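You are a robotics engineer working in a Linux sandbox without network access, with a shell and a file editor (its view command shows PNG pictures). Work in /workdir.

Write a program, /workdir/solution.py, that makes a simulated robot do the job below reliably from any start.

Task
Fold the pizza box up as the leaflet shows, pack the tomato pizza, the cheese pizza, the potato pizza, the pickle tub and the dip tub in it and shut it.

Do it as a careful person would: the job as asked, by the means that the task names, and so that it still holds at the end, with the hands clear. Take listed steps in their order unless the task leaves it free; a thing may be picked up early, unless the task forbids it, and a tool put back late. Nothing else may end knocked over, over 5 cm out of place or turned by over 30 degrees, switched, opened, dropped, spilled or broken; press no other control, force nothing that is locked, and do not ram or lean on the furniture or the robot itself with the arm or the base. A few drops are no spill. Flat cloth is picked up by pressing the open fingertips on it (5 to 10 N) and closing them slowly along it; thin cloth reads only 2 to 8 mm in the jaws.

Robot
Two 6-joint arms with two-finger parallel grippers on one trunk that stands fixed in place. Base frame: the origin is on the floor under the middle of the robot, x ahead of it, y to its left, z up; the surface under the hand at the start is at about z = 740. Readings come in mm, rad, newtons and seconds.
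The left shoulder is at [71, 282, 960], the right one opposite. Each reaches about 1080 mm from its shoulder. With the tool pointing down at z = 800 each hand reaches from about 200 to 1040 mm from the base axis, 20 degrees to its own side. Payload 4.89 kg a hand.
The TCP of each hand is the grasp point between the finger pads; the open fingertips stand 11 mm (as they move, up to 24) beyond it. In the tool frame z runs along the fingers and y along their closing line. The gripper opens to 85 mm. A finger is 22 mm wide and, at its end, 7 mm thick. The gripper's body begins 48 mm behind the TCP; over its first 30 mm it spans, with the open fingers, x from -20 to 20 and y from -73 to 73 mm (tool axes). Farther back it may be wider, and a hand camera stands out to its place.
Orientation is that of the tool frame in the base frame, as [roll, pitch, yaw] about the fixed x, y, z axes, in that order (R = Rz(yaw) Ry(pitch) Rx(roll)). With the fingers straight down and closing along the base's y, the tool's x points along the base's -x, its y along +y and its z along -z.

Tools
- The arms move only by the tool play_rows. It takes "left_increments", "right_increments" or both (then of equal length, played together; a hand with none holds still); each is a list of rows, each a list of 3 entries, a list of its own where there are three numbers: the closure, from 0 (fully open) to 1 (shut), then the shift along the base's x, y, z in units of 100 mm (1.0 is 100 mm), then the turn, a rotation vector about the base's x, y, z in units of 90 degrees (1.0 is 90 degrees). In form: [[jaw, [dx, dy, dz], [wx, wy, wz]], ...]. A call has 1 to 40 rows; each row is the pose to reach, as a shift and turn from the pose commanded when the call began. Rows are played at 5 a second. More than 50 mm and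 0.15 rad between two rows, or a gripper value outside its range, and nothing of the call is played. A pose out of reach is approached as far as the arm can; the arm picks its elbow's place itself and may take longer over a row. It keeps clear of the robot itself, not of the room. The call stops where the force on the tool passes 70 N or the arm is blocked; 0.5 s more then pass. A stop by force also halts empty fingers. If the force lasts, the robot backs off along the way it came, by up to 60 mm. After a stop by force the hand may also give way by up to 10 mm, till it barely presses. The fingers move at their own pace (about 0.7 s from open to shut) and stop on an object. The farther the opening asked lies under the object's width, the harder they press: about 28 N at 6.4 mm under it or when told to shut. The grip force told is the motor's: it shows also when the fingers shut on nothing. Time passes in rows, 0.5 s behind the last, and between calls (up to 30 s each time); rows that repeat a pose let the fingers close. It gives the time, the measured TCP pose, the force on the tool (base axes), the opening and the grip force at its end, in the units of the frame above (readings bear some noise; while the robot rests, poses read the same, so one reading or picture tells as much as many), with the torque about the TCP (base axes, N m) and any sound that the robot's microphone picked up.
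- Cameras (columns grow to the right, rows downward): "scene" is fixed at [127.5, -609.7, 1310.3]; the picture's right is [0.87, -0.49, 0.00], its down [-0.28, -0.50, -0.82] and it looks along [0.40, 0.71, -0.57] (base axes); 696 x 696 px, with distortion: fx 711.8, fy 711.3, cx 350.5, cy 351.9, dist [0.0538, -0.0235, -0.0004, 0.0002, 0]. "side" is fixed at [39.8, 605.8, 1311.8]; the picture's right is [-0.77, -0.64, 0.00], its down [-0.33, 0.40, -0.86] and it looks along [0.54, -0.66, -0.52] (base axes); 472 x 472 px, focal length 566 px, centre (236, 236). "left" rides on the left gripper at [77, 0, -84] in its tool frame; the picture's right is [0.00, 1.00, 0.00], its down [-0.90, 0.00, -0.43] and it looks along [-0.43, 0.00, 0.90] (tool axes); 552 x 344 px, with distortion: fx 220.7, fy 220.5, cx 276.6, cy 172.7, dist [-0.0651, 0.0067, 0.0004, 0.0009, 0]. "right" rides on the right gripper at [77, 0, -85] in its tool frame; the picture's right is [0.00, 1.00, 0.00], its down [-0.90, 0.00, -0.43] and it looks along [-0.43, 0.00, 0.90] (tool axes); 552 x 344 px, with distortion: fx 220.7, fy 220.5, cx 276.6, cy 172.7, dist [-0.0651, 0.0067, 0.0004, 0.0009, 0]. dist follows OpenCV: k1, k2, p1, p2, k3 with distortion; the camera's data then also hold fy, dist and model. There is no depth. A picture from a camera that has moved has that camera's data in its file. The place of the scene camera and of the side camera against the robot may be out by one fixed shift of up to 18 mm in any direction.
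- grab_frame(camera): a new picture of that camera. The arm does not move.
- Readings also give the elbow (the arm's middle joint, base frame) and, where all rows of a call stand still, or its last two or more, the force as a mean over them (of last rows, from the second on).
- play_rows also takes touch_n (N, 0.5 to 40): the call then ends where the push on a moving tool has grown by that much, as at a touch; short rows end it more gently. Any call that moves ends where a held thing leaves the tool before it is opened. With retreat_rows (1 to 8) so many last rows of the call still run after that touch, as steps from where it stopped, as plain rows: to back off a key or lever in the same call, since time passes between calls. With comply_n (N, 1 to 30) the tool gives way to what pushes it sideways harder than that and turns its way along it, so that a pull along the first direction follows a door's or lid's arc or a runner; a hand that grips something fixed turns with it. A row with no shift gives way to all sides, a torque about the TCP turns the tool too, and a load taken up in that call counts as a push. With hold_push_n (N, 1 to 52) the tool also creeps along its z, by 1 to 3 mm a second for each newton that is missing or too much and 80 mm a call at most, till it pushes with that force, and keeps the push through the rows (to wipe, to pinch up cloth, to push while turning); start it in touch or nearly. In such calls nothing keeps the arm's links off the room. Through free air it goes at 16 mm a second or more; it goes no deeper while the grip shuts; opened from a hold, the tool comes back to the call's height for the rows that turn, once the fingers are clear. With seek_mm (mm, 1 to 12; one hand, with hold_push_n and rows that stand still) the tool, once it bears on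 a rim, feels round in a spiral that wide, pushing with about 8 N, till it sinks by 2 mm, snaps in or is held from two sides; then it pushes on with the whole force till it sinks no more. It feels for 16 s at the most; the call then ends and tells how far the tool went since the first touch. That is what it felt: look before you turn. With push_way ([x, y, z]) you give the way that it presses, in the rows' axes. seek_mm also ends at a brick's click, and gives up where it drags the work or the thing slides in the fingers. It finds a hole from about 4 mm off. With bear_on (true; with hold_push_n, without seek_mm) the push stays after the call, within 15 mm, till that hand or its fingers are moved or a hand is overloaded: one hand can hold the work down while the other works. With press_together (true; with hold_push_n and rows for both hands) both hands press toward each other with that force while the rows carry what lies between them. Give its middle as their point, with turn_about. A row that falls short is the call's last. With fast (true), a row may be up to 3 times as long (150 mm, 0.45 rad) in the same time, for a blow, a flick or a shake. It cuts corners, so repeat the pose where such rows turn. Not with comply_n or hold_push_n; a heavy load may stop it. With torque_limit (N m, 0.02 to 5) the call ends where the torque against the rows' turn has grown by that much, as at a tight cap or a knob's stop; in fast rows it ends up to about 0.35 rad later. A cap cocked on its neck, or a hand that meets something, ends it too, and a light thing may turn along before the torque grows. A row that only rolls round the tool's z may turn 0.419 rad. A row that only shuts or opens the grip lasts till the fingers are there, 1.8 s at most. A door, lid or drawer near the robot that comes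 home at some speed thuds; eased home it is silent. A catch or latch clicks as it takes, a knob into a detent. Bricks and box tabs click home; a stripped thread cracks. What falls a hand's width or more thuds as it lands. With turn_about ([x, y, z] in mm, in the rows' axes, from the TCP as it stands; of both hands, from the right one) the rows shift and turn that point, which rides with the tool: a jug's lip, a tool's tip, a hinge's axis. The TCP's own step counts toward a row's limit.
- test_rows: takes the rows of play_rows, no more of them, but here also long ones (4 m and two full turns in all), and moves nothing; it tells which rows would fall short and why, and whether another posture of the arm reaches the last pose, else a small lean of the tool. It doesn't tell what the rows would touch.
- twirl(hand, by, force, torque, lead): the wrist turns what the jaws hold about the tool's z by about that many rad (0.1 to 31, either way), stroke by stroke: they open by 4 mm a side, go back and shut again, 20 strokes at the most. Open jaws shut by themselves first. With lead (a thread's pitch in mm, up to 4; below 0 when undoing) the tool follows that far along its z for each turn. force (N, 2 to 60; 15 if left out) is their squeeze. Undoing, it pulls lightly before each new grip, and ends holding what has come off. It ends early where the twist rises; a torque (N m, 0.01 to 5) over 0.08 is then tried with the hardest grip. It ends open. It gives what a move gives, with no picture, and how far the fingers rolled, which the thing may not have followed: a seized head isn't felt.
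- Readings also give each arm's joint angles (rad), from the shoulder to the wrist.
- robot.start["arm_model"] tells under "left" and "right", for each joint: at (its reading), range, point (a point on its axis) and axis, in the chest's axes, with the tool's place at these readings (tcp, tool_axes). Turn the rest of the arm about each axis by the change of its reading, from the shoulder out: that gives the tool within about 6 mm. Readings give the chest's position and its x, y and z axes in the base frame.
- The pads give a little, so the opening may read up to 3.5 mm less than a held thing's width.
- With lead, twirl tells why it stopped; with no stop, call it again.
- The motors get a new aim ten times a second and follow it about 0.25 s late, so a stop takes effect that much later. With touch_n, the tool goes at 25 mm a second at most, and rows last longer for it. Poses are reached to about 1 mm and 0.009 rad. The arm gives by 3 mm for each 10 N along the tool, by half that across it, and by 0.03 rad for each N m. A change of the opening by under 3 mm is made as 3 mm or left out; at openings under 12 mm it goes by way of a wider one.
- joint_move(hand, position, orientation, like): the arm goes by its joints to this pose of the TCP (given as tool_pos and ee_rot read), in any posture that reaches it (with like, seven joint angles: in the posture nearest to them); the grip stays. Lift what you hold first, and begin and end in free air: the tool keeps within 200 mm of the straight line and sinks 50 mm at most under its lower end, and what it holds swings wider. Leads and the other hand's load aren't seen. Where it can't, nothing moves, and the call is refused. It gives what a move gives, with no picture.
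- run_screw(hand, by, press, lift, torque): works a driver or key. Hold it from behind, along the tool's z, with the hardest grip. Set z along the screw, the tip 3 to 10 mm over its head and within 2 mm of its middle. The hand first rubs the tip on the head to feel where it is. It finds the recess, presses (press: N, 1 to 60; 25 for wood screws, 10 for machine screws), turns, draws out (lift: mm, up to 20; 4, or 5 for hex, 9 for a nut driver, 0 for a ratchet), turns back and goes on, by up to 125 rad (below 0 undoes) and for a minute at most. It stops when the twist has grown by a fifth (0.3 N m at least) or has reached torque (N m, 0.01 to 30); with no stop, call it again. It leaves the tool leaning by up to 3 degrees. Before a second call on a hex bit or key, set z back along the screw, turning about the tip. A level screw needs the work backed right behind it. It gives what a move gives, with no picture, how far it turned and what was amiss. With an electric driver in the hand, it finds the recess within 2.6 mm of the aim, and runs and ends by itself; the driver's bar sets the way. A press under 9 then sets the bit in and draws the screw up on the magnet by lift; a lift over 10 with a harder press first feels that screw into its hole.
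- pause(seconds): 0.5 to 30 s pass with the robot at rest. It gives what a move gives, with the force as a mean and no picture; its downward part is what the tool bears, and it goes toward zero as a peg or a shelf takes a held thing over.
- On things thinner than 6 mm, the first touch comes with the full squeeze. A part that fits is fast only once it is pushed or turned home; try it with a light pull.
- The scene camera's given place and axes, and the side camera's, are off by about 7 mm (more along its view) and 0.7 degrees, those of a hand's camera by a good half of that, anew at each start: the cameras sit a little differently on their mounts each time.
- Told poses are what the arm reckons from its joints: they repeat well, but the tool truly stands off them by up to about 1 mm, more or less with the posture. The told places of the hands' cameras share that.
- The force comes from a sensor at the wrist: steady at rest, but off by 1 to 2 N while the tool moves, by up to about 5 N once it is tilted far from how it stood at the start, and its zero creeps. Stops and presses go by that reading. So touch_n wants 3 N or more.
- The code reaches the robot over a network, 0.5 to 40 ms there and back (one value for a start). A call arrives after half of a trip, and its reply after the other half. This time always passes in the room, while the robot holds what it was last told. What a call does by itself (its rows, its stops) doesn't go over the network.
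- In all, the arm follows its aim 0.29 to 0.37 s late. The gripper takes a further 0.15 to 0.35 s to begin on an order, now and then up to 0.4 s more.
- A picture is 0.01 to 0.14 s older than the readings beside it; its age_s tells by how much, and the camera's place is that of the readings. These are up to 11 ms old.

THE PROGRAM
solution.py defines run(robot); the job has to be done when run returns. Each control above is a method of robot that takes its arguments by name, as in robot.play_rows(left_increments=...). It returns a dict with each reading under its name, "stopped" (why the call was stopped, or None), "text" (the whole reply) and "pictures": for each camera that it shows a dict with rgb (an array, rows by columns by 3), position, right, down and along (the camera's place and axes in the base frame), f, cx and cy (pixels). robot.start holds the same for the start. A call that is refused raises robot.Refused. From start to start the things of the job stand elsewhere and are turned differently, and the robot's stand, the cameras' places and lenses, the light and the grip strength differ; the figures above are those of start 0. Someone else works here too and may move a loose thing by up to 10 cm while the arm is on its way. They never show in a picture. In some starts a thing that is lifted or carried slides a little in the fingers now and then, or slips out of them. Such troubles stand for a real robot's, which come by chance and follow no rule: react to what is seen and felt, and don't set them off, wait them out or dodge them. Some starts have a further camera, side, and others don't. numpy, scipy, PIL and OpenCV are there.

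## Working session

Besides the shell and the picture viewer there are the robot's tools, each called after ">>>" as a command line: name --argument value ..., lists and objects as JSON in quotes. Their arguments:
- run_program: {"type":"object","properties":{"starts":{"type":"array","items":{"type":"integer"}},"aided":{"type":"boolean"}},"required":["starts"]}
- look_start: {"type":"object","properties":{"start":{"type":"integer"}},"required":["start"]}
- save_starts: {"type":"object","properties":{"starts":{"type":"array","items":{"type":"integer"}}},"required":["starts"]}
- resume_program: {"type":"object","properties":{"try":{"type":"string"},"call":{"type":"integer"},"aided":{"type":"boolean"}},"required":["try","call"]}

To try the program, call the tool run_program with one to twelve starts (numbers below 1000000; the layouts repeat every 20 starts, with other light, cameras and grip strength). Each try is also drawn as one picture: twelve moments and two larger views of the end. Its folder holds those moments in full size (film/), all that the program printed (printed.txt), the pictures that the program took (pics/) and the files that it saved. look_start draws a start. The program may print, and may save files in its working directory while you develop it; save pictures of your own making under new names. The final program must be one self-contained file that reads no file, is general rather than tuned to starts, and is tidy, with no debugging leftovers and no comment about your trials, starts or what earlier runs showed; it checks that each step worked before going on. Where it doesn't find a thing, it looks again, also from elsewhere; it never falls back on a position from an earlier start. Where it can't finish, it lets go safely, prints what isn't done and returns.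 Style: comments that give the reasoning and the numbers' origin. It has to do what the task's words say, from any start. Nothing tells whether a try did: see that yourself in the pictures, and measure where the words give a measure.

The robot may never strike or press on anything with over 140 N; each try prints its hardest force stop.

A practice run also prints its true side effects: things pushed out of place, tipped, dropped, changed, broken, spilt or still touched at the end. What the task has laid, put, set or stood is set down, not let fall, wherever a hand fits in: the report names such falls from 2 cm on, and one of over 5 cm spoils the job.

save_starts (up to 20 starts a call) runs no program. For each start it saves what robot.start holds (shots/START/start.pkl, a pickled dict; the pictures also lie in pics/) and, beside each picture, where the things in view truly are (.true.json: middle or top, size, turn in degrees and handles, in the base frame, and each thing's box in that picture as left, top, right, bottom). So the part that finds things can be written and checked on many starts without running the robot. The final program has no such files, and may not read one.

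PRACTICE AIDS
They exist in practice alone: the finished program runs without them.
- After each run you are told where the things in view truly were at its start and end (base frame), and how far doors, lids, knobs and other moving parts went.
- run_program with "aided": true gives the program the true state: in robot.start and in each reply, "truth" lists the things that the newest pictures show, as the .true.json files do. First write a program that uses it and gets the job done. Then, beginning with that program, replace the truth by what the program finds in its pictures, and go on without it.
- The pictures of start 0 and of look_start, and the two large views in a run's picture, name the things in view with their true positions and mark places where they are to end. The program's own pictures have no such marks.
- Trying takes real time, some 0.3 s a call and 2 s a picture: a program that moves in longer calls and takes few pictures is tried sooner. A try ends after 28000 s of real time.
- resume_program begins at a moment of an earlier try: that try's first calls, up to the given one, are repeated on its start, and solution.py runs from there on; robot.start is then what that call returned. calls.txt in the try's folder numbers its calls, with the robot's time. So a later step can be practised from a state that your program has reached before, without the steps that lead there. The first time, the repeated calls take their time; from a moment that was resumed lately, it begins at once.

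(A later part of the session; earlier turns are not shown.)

```bash
cd /workdir; ls; wc -l dev/*.py dev/keep/*
```

```text
dev
pics
runs
shots
solution.py
start0
   24 dev/layout.py
   52 dev/lib0.py
   74 dev/lib1.py
   89 dev/steps1.py
   24 dev/steps2.py
   50 dev/steps3.py
   61 dev/steps4.py
   28 dev/vis.py
  301 dev/keep/aided_038.py
  703 total
```

```bash
cd /workdir; cat dev/lib1.py dev/steps1.py
```

```text
import numpy as np, cv2, json, time
from scipy.spatial.transform import Rotation as Rot
np.set_printoptions(precision=1,suppress=True,linewidth=200)
X,Y,Z=np.eye(3)
H=('left','right')
def unit(v): v=np.array(v,float); return v/np.linalg.norm(v)
def rot(axis,deg): return Rot.from_rotvec(unit(axis)*np.radians(deg)).as_matrix()
def sind(a): return np.sin(np.radians(a))
def cosd(a): return np.cos(np.radians(a))
def axes(along,cam):
    z=unit(along); x=unit(np.array(cam,float)-z*np.dot(cam,z)); return np.c_[x,np.cross(z,x),z]
def reach(w): return float(np.interp(w,[0,20,42.5,65,85],[23.9,23.9,22.3,17.8,10.7]))
class Stop(Exception): pass
class Bot:
    def __init__(s,robot):
        s.r=robot; s.last=robot.start; s.p={}; s.R={}; s.j={}
        for h in H:
            s.sync(h); w=robot.start[h+'_width']; s.j[h]=0. if w>84 else 1. if w<2 else 1-w/85
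    def sync(s,h):
        s.p[h]=np.array(s.last[h+'_tool_pos'],float); s.R[h]=Rot.from_euler('xyz',s.last[h+'_ee_rot']).as_matrix()
    def path(s,P,step=45,ang=.14,**kw):
        n=max(len(v) for v in P.values()); rows={h:[] for h in P}; cur={h:(s.p[h],s.R[h],s.j[h]) for h in P}
        for i in range(n):
            nx={}
            for h,v in P.items():
                w=v[min(i,len(v)-1)]; w=tuple(w)+(None,)*(3-len(w))
                nx[h]=tuple(c if a is None else a for a,c in zip(w,cur[h]))
            d={h:(np.array(nx[h][0])-cur[h][0],Rot.from_matrix(nx[h][1]@cur[h][1].T).as_rotvec()) for h in P}
            m=max(1,int(np.ceil(max(max(np.linalg.norm(a)/step,np.linalg.norm(b)/ang) for a,b in d.values()))))
            for k in range(1,m+1):
                for h in P: rows[h].append((cur[h][0]+d[h][0]*k/m,Rot.from_rotvec(d[h][1]*k/m).as_matrix()@cur[h][1],cur[h][2]+(nx[h][2]-cur[h][2])*k/m))
            cur=nx
        N=len(next(iter(rows.values())))
        for a in range(0,N,40):
            arg={h+'_increments':[[float(np.clip(j,0,1)),list((p-s.p[h])/100),list(Rot.from_matrix(R@s.R[h].T).as_rotvec()/(np.pi/2))] for p,R,j in rows[h][a:a+40]] for h in P}
            s.last=s.r.play_rows(**arg,**kw)
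            for h in P: s.p[h],s.R[h],s.j[h]=rows[h][a:a+40][-1]
            ex=[l for l in s.last['text'].split('\n') if not l.startswith(('t:','left_','right_','chest','left joints','right joints','stopped in','stops so far'))]
            if ex:
                print('TXT',ex)
                if any('out of reach' in l for l in ex): raise Stop(ex)
            if s.last['stopped']:
                for h in P: s.sync(h)
                'as much' in s.last['stopped'] or print('STOP',s.last['stopped'])
                if 'as much' not in s.last['stopped'] and 'held thing' not in s.last['stopped']: raise Stop(s.last['stopped'])
                break
        if 'hold_push_n' in kw:
            for h in P: s.sync(h)
        for h in P:
            e=np.array(s.last[h+'_tool_pos'])-s.p[h]
            if np.linalg.norm(e)>8: print('SHORT',h,e)
        return s.last
    def go(s,h,*w,**kw): return s.path({h:list(w)},**kw)
    def F(s,h): return np.array(s.last[h+'_ft_force'])
    def pos(s,h): return np.array(s.last[h+'_tool_pos'])
def truth(robot,cams=('scene',)):
    T={}
    for c in cams:
        for t in robot.grab_frame(camera=c)['truth']: T[t['name'].replace('pizza box ','')]=t
    return T
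def angles(T): return " ".join("".join(w[0] for w in n.split()[:-1])+n.split()[-1][:4]+"=%.0f"%t["now"] for n,t in sorted(T.items()) if "now" in t and abs(t["now"])>0.9 and not (QUIET and abs(t["now"]-90)<3 and any(q in n for q in ('side','ear','front','inner','top'))))+" box "+str(T.get("pizza box",{}).get("centre"))+str(T.get("pizza box",{}).get("yaw"))
QUIET=True
class Box:
    """x toward the robot, y toward the lid, z up from the table."""
    def __init__(s,c,yaw):
        s.c=np.array([c[0],c[1],740.]); s.B=rot(Z,yaw)
        s.front,s.lid='left','right'
        if s.B[1,1]>0: s.B[:,0]*=-1; s.front,s.lid='right','left'
    def W(s,*p): return s.c+s.B@np.array(p,float).ravel()
    def L(s,p): return s.B.T@(np.array(p)-s.c)
    def pose(s,p,along=(0,0,-1),cam=(1,0,0),w=0,off=(0,0,0)):
        """p: fingertip middle + off (box axes)"""
        R=axes(s.B@np.array(along,float),s.B@np.array(cam,float))
        return (s.W(np.array(p,float)-np.array(off,float))-R[:,2]*reach(w),R,1-w/85)
T0=time.time()
class Job:
    def __init__(s,robot,T):
        s.r=robot; s.b=Bot(robot); s.bx=Box(T['pizza box']['centre'],T['pizza box']['yaw']); s.A,s.B=s.bx.front,s.bx.lid
    def rep(s,tag,h,*cams):
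        T=truth(s.r,cams); ex=''
        if 'lid' in T:
            p=s.bx.L(T['lid']['centre'])-(0,91.7,1.5); a=np.radians(T['lid']['now']); ex='back~%.0f'%np.degrees(np.arctan2(p[2],p[1])-np.arctan2(86.4*np.sin(a),49+86.4*np.cos(a)))
        print(tag,s.tip(h),s.F(h),angles(T) if cams else '',ex,round(time.time()-T0))
    def tip(s,h):
        R=Rot.from_euler('xyz',s.b.last[h+'_ee_rot']).as_matrix()
        return s.bx.L(s.b.pos(h)+R[:,2]*reach(s.b.last[h+'_width']))
    def F(s,h): return s.bx.B.T@s.b.F(h)
    def hold(s,h,t,y=20,also=None,n=45,tilt=30):
        al=(0,-t*sind(tilt),-cosd(tilt)); P={h:[s.bx.pose((0,t*y,80),al),s.bx.pose((0,t*y,7),al)]}
        if also: P.update(also)
        s.b.path(P); s.F0=s.F(h); s.n=n
        s.b.go(h,*[(None,)]*6,hold_push_n=n,bear_on=True,push_way=[0,0,-1])
    def brace(s,h,f):
        for i in range(2):
            d=(np.array(f)+s.F(h)-s.F0)*[1,1,0]
            if np.linalg.norm(d)<3: break
            s.b.go(h,(s.b.p[h]+s.bx.B@d*.35,),(None,),step=3,hold_push_n=s.n,bear_on=True,push_way=[0,0,-1])
            print('  brace',s.F(h)-s.F0)
    def release(s,h):
        s.b.go(h,(s.b.p[h]+Z*35,)); s.b.sync(h)
    def bite(s,h,edge,out,N,cam=(1,0,0)):
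        """returns P(shift): pose pressing on the edge, edge offset"""
        b,bx=s.b,s.bx; out=np.array(out,float); edge=np.array(edge,float)
        P=lambda r,z: bx.pose(edge+out*(r+11)+Z*z,cam=cam)
        rz=lambda: ((s.tip(h)-edge)@out-11,s.tip(h)[2])
        b.go(h,P(8,30),P(8,4),step=25)
        b.go(h,P(8,-5),step=1.5,touch_n=4); z0=rz()[1]
        b.go(h,P(8,z0+.8),P(5,z0+.8)); F0=s.F(h)
        b.go(h,P(-8,z0+.8),step=1.2,touch_n=4); e=rz()[0]
        away=(bx.B@out)[0]
        r,z=e-.4*N,z0-.3-.08*N*away
        b.go(h,P(e+1,z0),P(r,z),P(r,z))
        for i in range(3):
            F=s.F(h)-F0; n=F@out; up=rz()[1]-z0
            print('  load',round(e,1),round(z0,1),'n',round(n,1),'fz',round(F[2],1),'r',round(rz()[0],1),'up',round(up,1))
            dz=-up-.4 if up>.25 and F[2]<1.5 else (F[2]-2)/3 if F[2]>3 and z0>-3 else 0
            dr=(n-N)*.3 if abs(n-N)>.14*N else 0
            if not dz and not dr or i==2: break
            r+=np.clip(dr,-2,2); z+=dz; b.go(h,P(r,z),P(r,z))
        return e,r,z0,F0
    def lift(s,h,hinge,out,L,N=20,top=56,rows=5,cam=(1,0,0),tries=3):
        b,bx=s.b,s.bx; out=np.array(out,float); hinge=np.array(hinge,float)
        P=lambda r,z: bx.pose(hinge+out*(r+11)+Z*z,cam=cam)
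        for k in range(tries):
            e,r,z0,F0=s.bite(h,hinge+out*L,out,N,cam)
            b.go(h,*[P(e+(r-e+L)*cosd(a),z0+(r-e+L)*sind(a)) for a in np.linspace(0,top,rows+1)[1:]])
            n=(s.F(h)-F0)@out; print('  lifted',round(n,1),s.F(h)-F0)
            if n>3: return e
            b.go(h,P(L+10,60))
        raise Stop('lift')
    def swing(s,h,y0,y,half,N,top,back,rows,sx=-1):
        """lift a panel hinged at y0 by its side edge at y"""
        b,bx=s.b,s.bx
        for k in range(3):
            e,r,z0,F0=s.bite(h,(sx*half,y,0),(sx,0,0),N)
            P=lambda a,r=r: bx.pose((sx*(half+11+r),y0+(y-y0)*cosd(a),z0+abs(y-y0)*sind(a)))
            b.go(h,*[P(a) for a in np.linspace(0,top,rows+1)[1:]])
            n=(s.F(h)-F0)[0]*sx; print('  swung',round(n,1),s.F(h)-F0); s.rep('swung',h,h)
            if n>.4*N:
                b.go(h,*[P(a) for a in np.linspace(top,back,4)[1:]],P(back,12)); return e
            b.go(h,P(top,12))
        raise Stop('swing')
    def side(s,sx,hold,top=158):
        b,bx,h=s.b,s.bx,s.B; L=49.6
        s.brace(s.A,(sx*10,0,0))
        de=s.lift(h,(sx*86.4,-10,0),(sx,0,0),L,N=20,rows=5)
        s.brace(s.A,(sx*3,0,0))
        def arc(a,y=52,d=10):
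            lean=np.interp(a,[25,75],[25,0]); u=np.array([sx*sind(lean),0,cosd(lean)]); n=np.array([-sx*cosd(lean),0,sind(lean)])
            r=L if a+lean<90 else L-d
            C=np.array([sx*(86.4+de+r*cosd(a)+1.5*sind(a)),y,1.5+r*sind(a)-1.5*cosd(a)])
            return bx.pose(C-(d*u if a+lean<90 else 0)-11*n,-u)
        p=arc(26)
        b.go(h,bx.pose((sx*140,-10,42)),bx.pose((sx*158,10,35)),(p[0]+bx.B@X*sx*14,p[1]),*[arc(a) for a in list(range(26,top-3,8))+[top]],step=20); s.rep('over',h,h)
        s.r.pause(seconds=hold)
        b.go(h,*[arc(a) for a in range(140,69,-14)],bx.pose((sx*130,90,90)),step=30); s.rep('rest',h,h)
    def ear(s,h,sx,t,top=170,hold=1):
        b,bx=s.b,s.bx
        def at(a,z=13,r=38):
            d=np.array([-sx*sind(a),t*cosd(a),0]); n=np.array([sx*cosd(a),t*sind(a),0])
            return bx.pose(np.array([sx*86.4,t*88.3,z])+r*d+n*(1.5+11*abs(n[0])+13*abs(n[1])))
        b.go(h,at(-50,80),at(-50,20),*[at(a) for a in list(range(-35,top,15))+[top]],*[(None,)]*int(hold*5),step=25)
        rest=.56*(top-10); b.go(h,*[at(a) for a in np.linspace(top,rest+20,3)[1:]],at(rest+20,40),at(rest+20,90),step=25); s.rep('ear rest',h,h)
```

```bash
cd /workdir; cat dev/steps2.py dev/steps3.py dev/steps4.py
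```

```text
def chain(a1,a2,a3,rho):
    """point on the inner wall's outer face, (y,z)"""
    d=lambda A: np.array([-cosd(A),sind(A)]); A=a1+a2+a3
    return np.array([-91.6,1.5])+48.9*d(a1)+6.9*d(a1+a2)+rho*d(A)+1.5*np.array([-sind(A),-cosd(A)])
def knee(k,rho,a1=90):
    a2=min(.85*k,88); return chain(a1,a2,k-a2,rho)
def front0(s):
    s.swing(s.A,-91.6,-184,82.5,9,70,40,10)
def front1(s,look=True):
    b,bx,h=s.b,s.bx,s.A
    at=lambda p: bx.pose((0,p[0],p[1]),cam=(0,-1,0))
    rise=lambda a: at(chain(a,0,0,47.2)-(11,np.interp(a,[70,90],[14,5])))
    p=rise(32)
    b.go(h,bx.pose((-110,-215,65)),(p[0]-bx.B@Y*18,p[1]),*[rise(a) for a in range(32,93,6)],step=20)
    def roll(k):
        a1=np.interp(k,[0,20,60,100,135],[91,91,82,82,90]); up=a1+k<180
        rho=43 if up else np.interp(k,[110,160],[21,32])
        return at(knee(k,rho,a1)-(11 if up else -11,0))
    for K in (range(8,49,8),range(56,89,8),range(96,129,8),range(136,161,8),range(164,185,4)):
        b.go(h,*[roll(k) for k in K],step=8)
        if look: s.rep('roll %d'%K[-1],h,'left','right')
    p=roll(184)
    b.go(h,(p[0]-bx.B@Y*6,),step=2); s.rep('push',h,'left','right')
    b.go(h,at((-55,22)),at((-60,90)),at((-100,130)),step=20); s.rep('free',h,'left','right','side')
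def jaw(p,w): return (p[0],p[1],1-w/85)
def lidax(lam): return np.array([0,cosd(lam),sind(lam)]),np.array([0,-sind(lam),cosd(lam)])
BH=np.array([0,91.7,1.5])
def seat(s):
    b,bx,h=s.b,s.bx,s.A
    P=lambda z: bx.pose((0,-80,z),cam=(0,-1,0))
    b.go(h,P(60)); b.go(h,*[(None,)]*8,hold_push_n=25,push_way=[0,0,-1]); s.rep('seat',h,'right'); s.release(h)
def clamp(s,also):
    b,bx,h=s.b,s.bx,s.A
    P=lambda z,w: jaw(bx.pose((0,-88.2,z)),w)
    b.path({h:[P(90,45),P(20,45)],**also}); b.go(h,P(20,0),(None,),(None,)); print(b.last[h+'_width'])
def lidup(s):
    b,bx,h=s.b,s.bx,s.B
    def P(a,back=0):
        lean=np.interp(a,[19,60],[35,15]); u,n=lidax(90-lean)
        if a+lean<90: tip=BH+262.3*lidax(a)[0]-30*u-15.5*n
        else: tip=BH+232*lidax(a)[0]-6*u-14.5*n
        return bx.pose(tip+back*Y,-u)
    def tilt(t):
        Rx=rot(X,t); E=np.array([0,-93.1,0]); return bx.pose(E+Rx@(np.array([0,-88.2,20])-E)+Z*t/8,Rx@-Z)
    clamp(s,{h:[bx.pose((0,260,150)),P(19,45)]})
    b.go(s.A,*[tilt(t) for t in (3,6,9,12)]); s.rep('tilted',s.A,'scene')
    b.go(h,P(17),step=15)
    b.path({s.A:[tilt(t) for t in (9,6,3,0)],h:[P(a) for a in (17,18,19,20)]}); s.rep('flat',h,'scene')
    b.go(h,*[P(a) for a in range(28,101,8)],*[(None,)]*10); s.rep('lid100',h,'scene',s.A)
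    b.go(h,*[P(a) for a in range(92,35,-8)]); s.rep('lidrest',h,'scene',s.A)
    b.go(h,P(36,40),(P(36,40)[0]+Z*110,))
def wing(s,sx,low=37,lam=58,top=114):
    b,bx,h=s.b,s.bx,s.B; e,n=lidax(lam)
    def P(t,w,up=0,l=lam):
        d=sx*cosd(t)*X+sind(t)*n; dl=sx*cosd(t)*X+sind(t)*lidax(l)[1]
        return jaw(bx.pose(BH+sx*82*X+30*dl+188*lidax(l)[0]+up*lidax(l)[0],-e,sx*d),w)
    b.go(h,P(0,80,100,low),P(0,80,0,low),step=35); s.rep('at wing',h,h)
    b.go(h,P(0,70,0,(low+lam)/2),P(0,50),P(0,0),(None,),(None,)); print(b.last[h+'_width'])
    if b.last[h+'_width']<.3: raise Stop('no wing')
    b.go(h,*[P(t,0) for t in range(8,top+1,8)],P(top,0),*[(None,)]*20); s.rep('wing',h,h,s.A)
    rest=.6*(top-10)
    b.go(h,*[P(t,0) for t in np.linspace(top,rest,8)[1:]]); b.go(h,P(rest,25),(None,),P(rest,25,0,low+5),P(rest,25,70,low+5)); s.rep('wing rest',h,h,s.A)
def flap(s,low=37,lam=30,top=112):
    b,bx,h=s.b,s.bx,s.B
    def P(l,t,w,up=0,lead=0):
        d=lidax(l+t)[0]
        return jaw(bx.pose(BH+221.3*lidax(l)[0]+(19+up)*d,-lidax(l+t+lead)[0]),w)
    b.go(h,P(low,0,80,55,15),P(low,0,80,0,15),step=35); s.rep('at flap',h,h)
    b.go(h,P(low,0,0,0,15),(None,),(None,)); print(b.last[h+'_width'])
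    if b.last[h+'_width']<.3: raise Stop('no flap')
    b.go(h,*[P(low+(lam-low)*u,top*u,0) for u in np.linspace(.2,1,12)],*[(None,)]*8); s.rep('flap',h,h,s.A)
    rest=.56*(top-10)
    b.go(h,*[P(lam+(low-lam)*u,top+(rest-top)*u,0) for u in np.linspace(0,1,7)[1:]])
    b.go(h,P(low,rest,40),(None,),(None,),P(low,rest,40,60)); s.rep('flap rest',h,h,s.A,'scene')
def pliers(s,sx,low=31,lam=55,hold=1.5,a=22):
    b,bx,h=s.b,s.bx,s.B
    def P(f,w,x1=-a,l=lam,tl=lam,deep=192):
        """f: closing line's angle from the lid's plane; x1: where the rear finger's edge bears"""
        e,n=lidax(l); et,nt=lidax(tl); c=sx*cosd(f)*X+sind(f)*nt; d=sx*sind(f)*X-cosd(f)*nt
        return jaw(bx.pose(BH+sx*(82+x1)*X+deep*e-1.5*n+c*w/2+11*d,-et,sx*d,w),w)
    def A(wg,r=33,lead=0):
        E=lambda wg: np.array([r*cosd(wg)+1.5*sind(wg)+a,r*sind(wg)-1.5*cosd(wg)+1.5])
        v=E(wg); give=np.interp(wg,[68,95,110,140],[0,3,3,2])
        p=P(np.degrees(np.arctan2(v[1],v[0])),np.hypot(*v),-a-give); return jaw(p,np.hypot(*E(wg+lead)))
    b.go(h,P(35,66,0,low+5,45,265),P(35,66,0,low-3,45,250),P(35,66,-5,low-3,45),step=35)
    b.go(h,P(35,64,-a,low,45),P(36,60,-a,(low+lam)/2,50),P(38,54),step=20); s.rep('up',h,h)
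    for K in ((62,70,78,86,93),(100,108,116),(124,132,140)):
        b.go(h,*[A(w,lead=5) for w in K]); s.rep('arc %d'%K[-1],h,h,s.A)
    b.go(h,P(90,18,-a-8),jaw(P(90,6,-a-8),0),(None,),(None,)); print(b.last[h+'_width']); s.r.pause(seconds=hold); s.rep('shut',h,s.A)
    b.go(h,P(90,40,-25),P(75,55),P(55,60),P(45,66),P(45,70,-15,low,45),P(45,70,-5,low,45,290),step=25); s.rep('rest',h,h,s.A)
SLOT={'tomato pizza':(0,48,0),'cheese pizza':(-43,3,90),'potato pizza':(43,3,90),'pickle tub':(-34,-51,0),'dip tub':(33,-51,0)}
def park(s,h):
    sg=1 if h=='left' else -1; p=s.b.p[h]
    return [(np.array([p[0],p[1],max(p[2],1000)]),),(np.array([520,sg*380,1020.]),axes(-Z,-X),0)]
def pack(s,name,c):
    b,bx=s.b,s.bx; d=58 if 'pizza' in name else 44; x,y,f=SLOT[name]
    h='left' if c[1]>bx.c[1]-60 else 'right'; o='right' if h=='left' else 'left'
    cam=(1,0,0) if f else (0,-1,0); grip=9 if d>50 else 12
    R=axes(-Z,-X); G=lambda z,w=85: (np.array([c[0],c[1],740+z+reach(d)]),R,1-w/85)
    b.path({h:[(b.p[h]*[1,1,0]+Z*max(1000,b.p[h][2]),),G(240),G(120)],o:park(s,o)}); s.rep('over',h,h)
    b.go(h,G(grip),step=30); b.go(h,G(grip,d-5)); print(name,b.last[h+'_width'],b.last[h+'_grip_force']); F0=b.F(h)
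    P=lambda z,w=d-5: jaw(bx.pose((x,y,z),cam=cam,w=d),w)
    b.go(h,G(220,d-5),P(220),P(70)); s.rep('above',h,h); print(b.F(h)-F0)
    b.go(h,P(grip+10),step=25); b.go(h,P(grip+2.5),step=3); s.rep('down',h)
    b.go(h,P(grip+2.5,d+6),(None,),(None,),P(90,d+6),step=25); s.rep('left it',h,h)
def swinglid(s,top=62):
    b,bx,A,h=s.b,s.bx,s.A,s.B
    def P(lam,back=0):
        lean=np.interp(lam,[36,70,125,150],[35,20,20,30]); u,n=lidax(90-lean)
        be=min(lam,90); H=BH+49*lidax(be)[0]; e,m=lidax(lam)
        edge=H+172.8*e-1.5*m-30*u if lam+lean<90 else H+np.interp(lam,[70,90],[143,112])*e-1.5*m
        return bx.pose(edge-11*n+back*Y,-u,(0,1,0))
    C=lambda z,w: jaw(bx.pose((0,-88.2,z)),w)
    b.go(h,(b.p[h]*[1,1,0]+Z*1020,),bx.pose((0,340,260)))
    b.path({A:[C(130,30),C(80,30)],h:[(P(33,30)[0]+Z*90,P(33)[1]),(P(33,30)[0]+Z*40,P(33)[1])]})
    b.path({A:[C(30,30),C(30,0),(None,),(None,)],h:[P(33,25)]},step=20); print(b.last[A+'_width'])
    b.go(h,*[P(a) for a in range(33,91,8)],P(90),*[P(a) for a in (96,102,108,114,120)],step=30); s.rep('120',h,A)
    b.go(A,C(30,30)); b.go(A,C(62,30),jaw(bx.pose((0,-170,75)),0),bx.pose((0,-200,150),cam=(0,-1,0)),step=30)
    b.go(h,*[P(a) for a in np.linspace(120,90+top,7)[1:]]); s.rep('top',h,A,h)
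def tuck(s,t0=28,f0=55,r=19):
    b,bx,A,B=s.b,s.bx,s.A,s.B
    def P(th,f,lean,off=0):
        d,m=lidax(180-th+f); u,n=lidax(90+lean)
        return bx.pose(BH+49*Z+172.8*lidax(180-th)[0]+r*d-(1.5+off)*m+11*n,-u,(0,-1,0))
    b.go(A,P(t0,f0,15,30),P(t0,f0,15,8),P(t0-1,f0+8,15),step=20); s.rep('on flap',A,A,B)
    S=lambda y,z: bx.pose((0,y+11,z),cam=(0,1,0))
    b.go(B,(b.p[B]+Z*15+bx.B@Y*20,),S(120,90),S(120,25),step=30); s.rep('behind',B,A,B)
    b.go(B,S(93.2,25),step=6); s.rep('stop',B,A)
    b.go(A,*[P(th,f,l) for th,f,l in ((25.5,72,14),(24,81,12),(22,90,10),(20,98,8),(18,104,7),(17,108,6))],step=8); s.rep('flap in',A,A,B); print(s.F(B))
    b.go(A,*[P(th,92+th,6) for th in (14,11,8.5)],step=5); s.rep('flap down',A,A,B); print(s.F(B))
    p=b.p[A]; b.go(A,(p-bx.B@Y*10,),(p-bx.B@Y*25+Z*5,),step=5); s.rep('let go',A,A,B)
    T=lambda z: bx.pose((0,-62,z),cam=(0,-1,0))
    b.go(A,(p-bx.B@Y*25+Z*45,),T(100),T(80),step=25); b.go(A,T(50),*[(None,)]*15,step=6); s.rep('pressed',A,A,B)
    b.go(A,T(130)); s.rep('A off',A,A,B)
    b.go(B,S(110,25),S(120,130),step=15); s.r.pause(seconds=10); s.rep('B off',B,A,B,'side')
```

```bash
cd /workdir; cat dev/vis.py; echo ------; sed -n '/^def run/,$p' runs/025_start6/solution.py; echo ------; sed -n '/^def run/,$p' runs/027_start6/solution.py; echo -----; sed -n '/^def run/,$p' runs/035_start6/solution.py; echo ----; sed -n '/^def run/,$p' runs/034_start6/solution.py; echo ---;  sed -n '/^def run/,$p' runs/042_start0/solution.py; cat dev/layout.py
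```

```text
import numpy as np, cv2, pickle, json, glob
def project(pic,P):
    P=np.asarray(P,float)-np.asarray(pic['position'])
    z=P@np.asarray(pic['along']); x=P@np.asarray(pic['right'])/z; y=P@np.asarray(pic['down'])/z
    if 'dist' in pic:
        k1,k2,p1,p2,k3=pic['dist']; r=x*x+y*y; g=1+r*(k1+r*(k2+r*k3))
        x,y=x*g+2*p1*x*y+p2*(r+2*x*x),y*g+p1*(r+2*y*y)+2*p2*x*y
    u=np.stack([pic['cx']+pic['f']*x,pic['cy']+pic.get('fy',pic['f'])*y],-1)
    u[z<=1]=-1e4
    return u
def ortho(pic,x0=230,x1=930,y0=-500,y1=550,res=2.5,z=742):
    xs=np.arange(x1,x0,-res); ys=np.arange(y1,y0,-res)
    G=np.stack(np.broadcast_arrays(xs[:,None],ys[None,:],float(z)),-1)
    u=project(pic,G).astype(np.float32)
    return cv2.remap(pic['rgb'],u[...,0],u[...,1],cv2.INTER_LINEAR)
def load(f):
    p=json.load(open(f[:-4]+'.json')); p['rgb']=cv2.imread(f)[...,::-1].copy(); return p
def start(s): return pickle.load(open(f'/workdir/shots/{s}/start.pkl','rb'))
def save(f,im): cv2.imwrite(f,np.ascontiguousarray(im[...,::-1]))
def tile(ims,n):
    h=max(i.shape[0] for i in ims); w=max(i.shape[1] for i in ims)
    W=np.zeros((h*((len(ims)+n-1)//n),w*n,3),np.uint8)
    for k,i in enumerate(ims): W[k//n*h:k//n*h+i.shape[0],k%n*w:k%n*w+i.shape[1]]=i
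    return W
def sheet(files,n,out='/workdir/pics/v.png',scale=1,crop=None):
    ims=[cv2.imread(f)[...,::-1] for f in files]
    if crop: ims=[i[crop[1]:crop[3],crop[0]:crop[2]] for i in ims]
    save(out,tile([cv2.resize(i,None,fx=scale,fy=scale,interpolation=cv2.INTER_CUBIC if scale>1 else cv2.INTER_AREA) for i in ims],n))
------
def run(robot):
    j=Job(robot,{t['name']:t for t in robot.start['truth']}); b,bx=j.b,j.bx
    top={509:158,446:163,573:154}[int(round(bx.c[0]))]
    j.hold(j.A,-1,also={j.B:[bx.pose((-160,60,150)),bx.pose((-160,0,60))]})
    j.side(-1,7,top); b.go(j.B,bx.pose((150,110,90)),bx.pose((160,0,70)))
    j.side(1,7,top)
    j.ear(j.B,1,1); j.ear(j.B,-1,1)
    j.release(j.A)
    b.path({j.A:[bx.pose((0,-40,100),(0,sind(30),-cosd(30))),bx.pose((0,-200,120))],j.B:[bx.pose((0,120,120))]})
    j.hold(j.B,1,y=35)
    j.ear(j.A,1,-1); j.ear(j.A,-1,-1)
    front0(j); front1(j)
------
def run(robot):
    j=s=Job(robot,truth(robot,('side',))); b,bx,h=j.b,j.bx,j.A
    j.n=50; j.F0=np.zeros(3); j.brace(j.B,(0,12,0))
    def at(p,t=0): return bx.pose((0,p[0]+11*cosd(t),p[1]-11*sind(t)),(0,-sind(t),-cosd(t)),cam=(0,-1,0))
    def tuck(f,rho,t=10): return at(np.array([-84.7,50.4])+rho*np.array([cosd(f),-sind(f)])+1.5*np.array([sind(f),cosd(f)]),t)
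    b.go(h,tuck(45,32,3),tuck(53,39,7),tuck(60,43),step=8); s.rep('60',h,'right')
    b.go(h,*[tuck(f,r) for f,r in ((66,43),(72,42),(78,41))],step=8); s.rep('78',h,'right')
    b.go(h,*[tuck(f,r) for f,r in ((84,39.5),(90,38.5))],step=8); s.rep('90',h,'right'); print(s.F(j.B))
    b.go(h,*[tuck(f,r) for f,r in ((95,38),(100,38))],step=8); s.rep('100',h,'right')
    b.go(h,*[tuck(f,r) for f,r in ((104,38.5),(108,39.5))],step=8); s.rep('108',h,'right'); print(s.F(j.B))
    p=b.p[h]
    b.go(h,(p-Z*3,),(p-Z*5,),step=2); s.rep('seat',h,'right')
    b.go(h,at((-60,22)),at((-70,90)),at((-100,130)),step=20); s.rep('free',h,'left','right','side')
-----
def run(robot):
    j=s=Job(robot,{'pizza box':{'centre':[506.5,22],'yaw':-169.4}}); b,bx=j.b,j.bx; b.j[j.A]=1
    b.go(j.A,jaw(bx.pose((0,-88.2,20)),45),(None,),(None,),jaw(bx.pose((0,-88.2,80)),45))
    j.hold(j.A,-1,y=-10,tilt=10)
    wing(j,1); pliers(j,1); wing(j,-1); pliers(j,-1,hold=3); flap(j)
----
def run(robot):
    j=s=Job(robot,{'pizza box':{'centre':[506.5,22],'yaw':-169.4}}); b,bx=j.b,j.bx; b.j[j.A]=1
    wing(j,1); pliers(j,1); wing(j,-1); pliers(j,-1,hold=3); flap(j)
---
def run(robot):
    b=Bot(robot); D=axes(-Z,-X); T={}
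    def shot(*hs):
        for h in hs:
            for t in robot.grab_frame(camera=h)['truth']: T[t['name']]=t
    b.path({'left':[(np.array([430,190,1070.]),D)],'right':[(np.array([430,-190,1070.]),D)]}); shot(*H)
    j=Job(robot,T); j.b=b; bx=j.bx; A,B=j.A,j.B
    b.path({A:[bx.pose((0,-70,230),cam=(0,-1,0),w=85)],B:[bx.pose((0,260,230),cam=(0,1,0),w=85)]}); shot(*H)
    b.path({A:[bx.pose((40,-90,140),w=85)],B:[bx.pose((40,240,140),w=85)]}); shot(*H)
    open('box.json','w').write(json.dumps(T['pizza box']))
    k=int(round(bx.c[0])); lo={463:50,486:46,424:42,507:36,527:30}.get(k,44)
    c=T['potato pizza']['centre']; h='right'
    G=lambda z,w=85: (np.array([c[0],c[1],740+z+reach(52)]),D,1-w/85)
    b.path({'left':[(np.array([480,380,1000.]),D)],h:[G(120)]}); shot(h)
    b.go(h,G(7),step=30); out=[]
    for w in np.arange(58,lo-1,-4):
        b.go(h,G(7,w)); out.append((b.last[h+'_width'],b.last[h+'_grip_force']))
    b.go(h,G(30,w)); b.go(h,G(7,w),step=10); out.append((b.last[h+'_width'],b.last[h+'_grip_force'])); print(out)
    b.go(h,G(7)); b.go(h,G(120)); shot(h)
    b.go(h,(np.array([480,-380,1000.]),D))
    h='left'; N=8; j.hold(h,-1,y=0,n=N,tilt=0); p=b.p[h]
    b.go(h,*[(p+bx.B@X*d,) for d in range(5,31,5)],hold_push_n=N,push_way=[0,0,-1]); print(j.F(h)-j.F0); j.release(h); b.go(h,bx.pose((40,0,250))); shot(h)
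    print(bx.L(T['pizza box']['centre']),T['pizza box']['yaw'])
import numpy as np
from scipy.optimize import minimize
r=np.array([29,29,29,22,22.])
def marg(v):
    P=v[:15].reshape(5,3); m=[]
    for i,(x,y,f) in enumerate(P):
        u=np.array([np.cos(f),np.sin(f)]); w=np.array([-u[1],u[0]]); c=np.array([x,y])
        m+=[76-r[i]-abs(x),76-r[i]-abs(y-1.7)]
        for a,b in ((r[i]+4+22,12),(r[i]+4+13,11)):
            for s in(-1,1):
                for t in(-1,1):
                    q=c+s*a*u+t*b*w; m+=[84.9-abs(q[0]),q[1]+83.2,86.8-q[1]]
        for k in range(i):
            d=P[k,:2]-c; m.append(np.hypot(*d)-r[i]-r[k])
            a=abs(d@u); b=abs(d@w)
            m.append(np.hypot(max(r[i]-a,a-r[i]-17,0),max(b-11,0))-r[k])
    return np.array(m)
rng=np.random.default_rng(0); out=[]
for it in range(150):
    v=np.c_[rng.uniform(-45,45,(5,2)),rng.uniform(0,np.pi,5)].ravel()
    R=minimize(lambda v:-v[15],np.r_[v,-20],constraints={'type':'ineq','fun':lambda v:marg(v)-v[15]},method='SLSQP',options={'maxiter':80})
    out.append((marg(R.x).min(),R.x[:15].reshape(5,3)))
out.sort(key=lambda o:-o[0])
for m,P in out[:6]: P=P.copy(); P[:,2]=np.degrees(P[:,2])%180; print(round(m,1),np.round(P).astype(int).tolist())
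```

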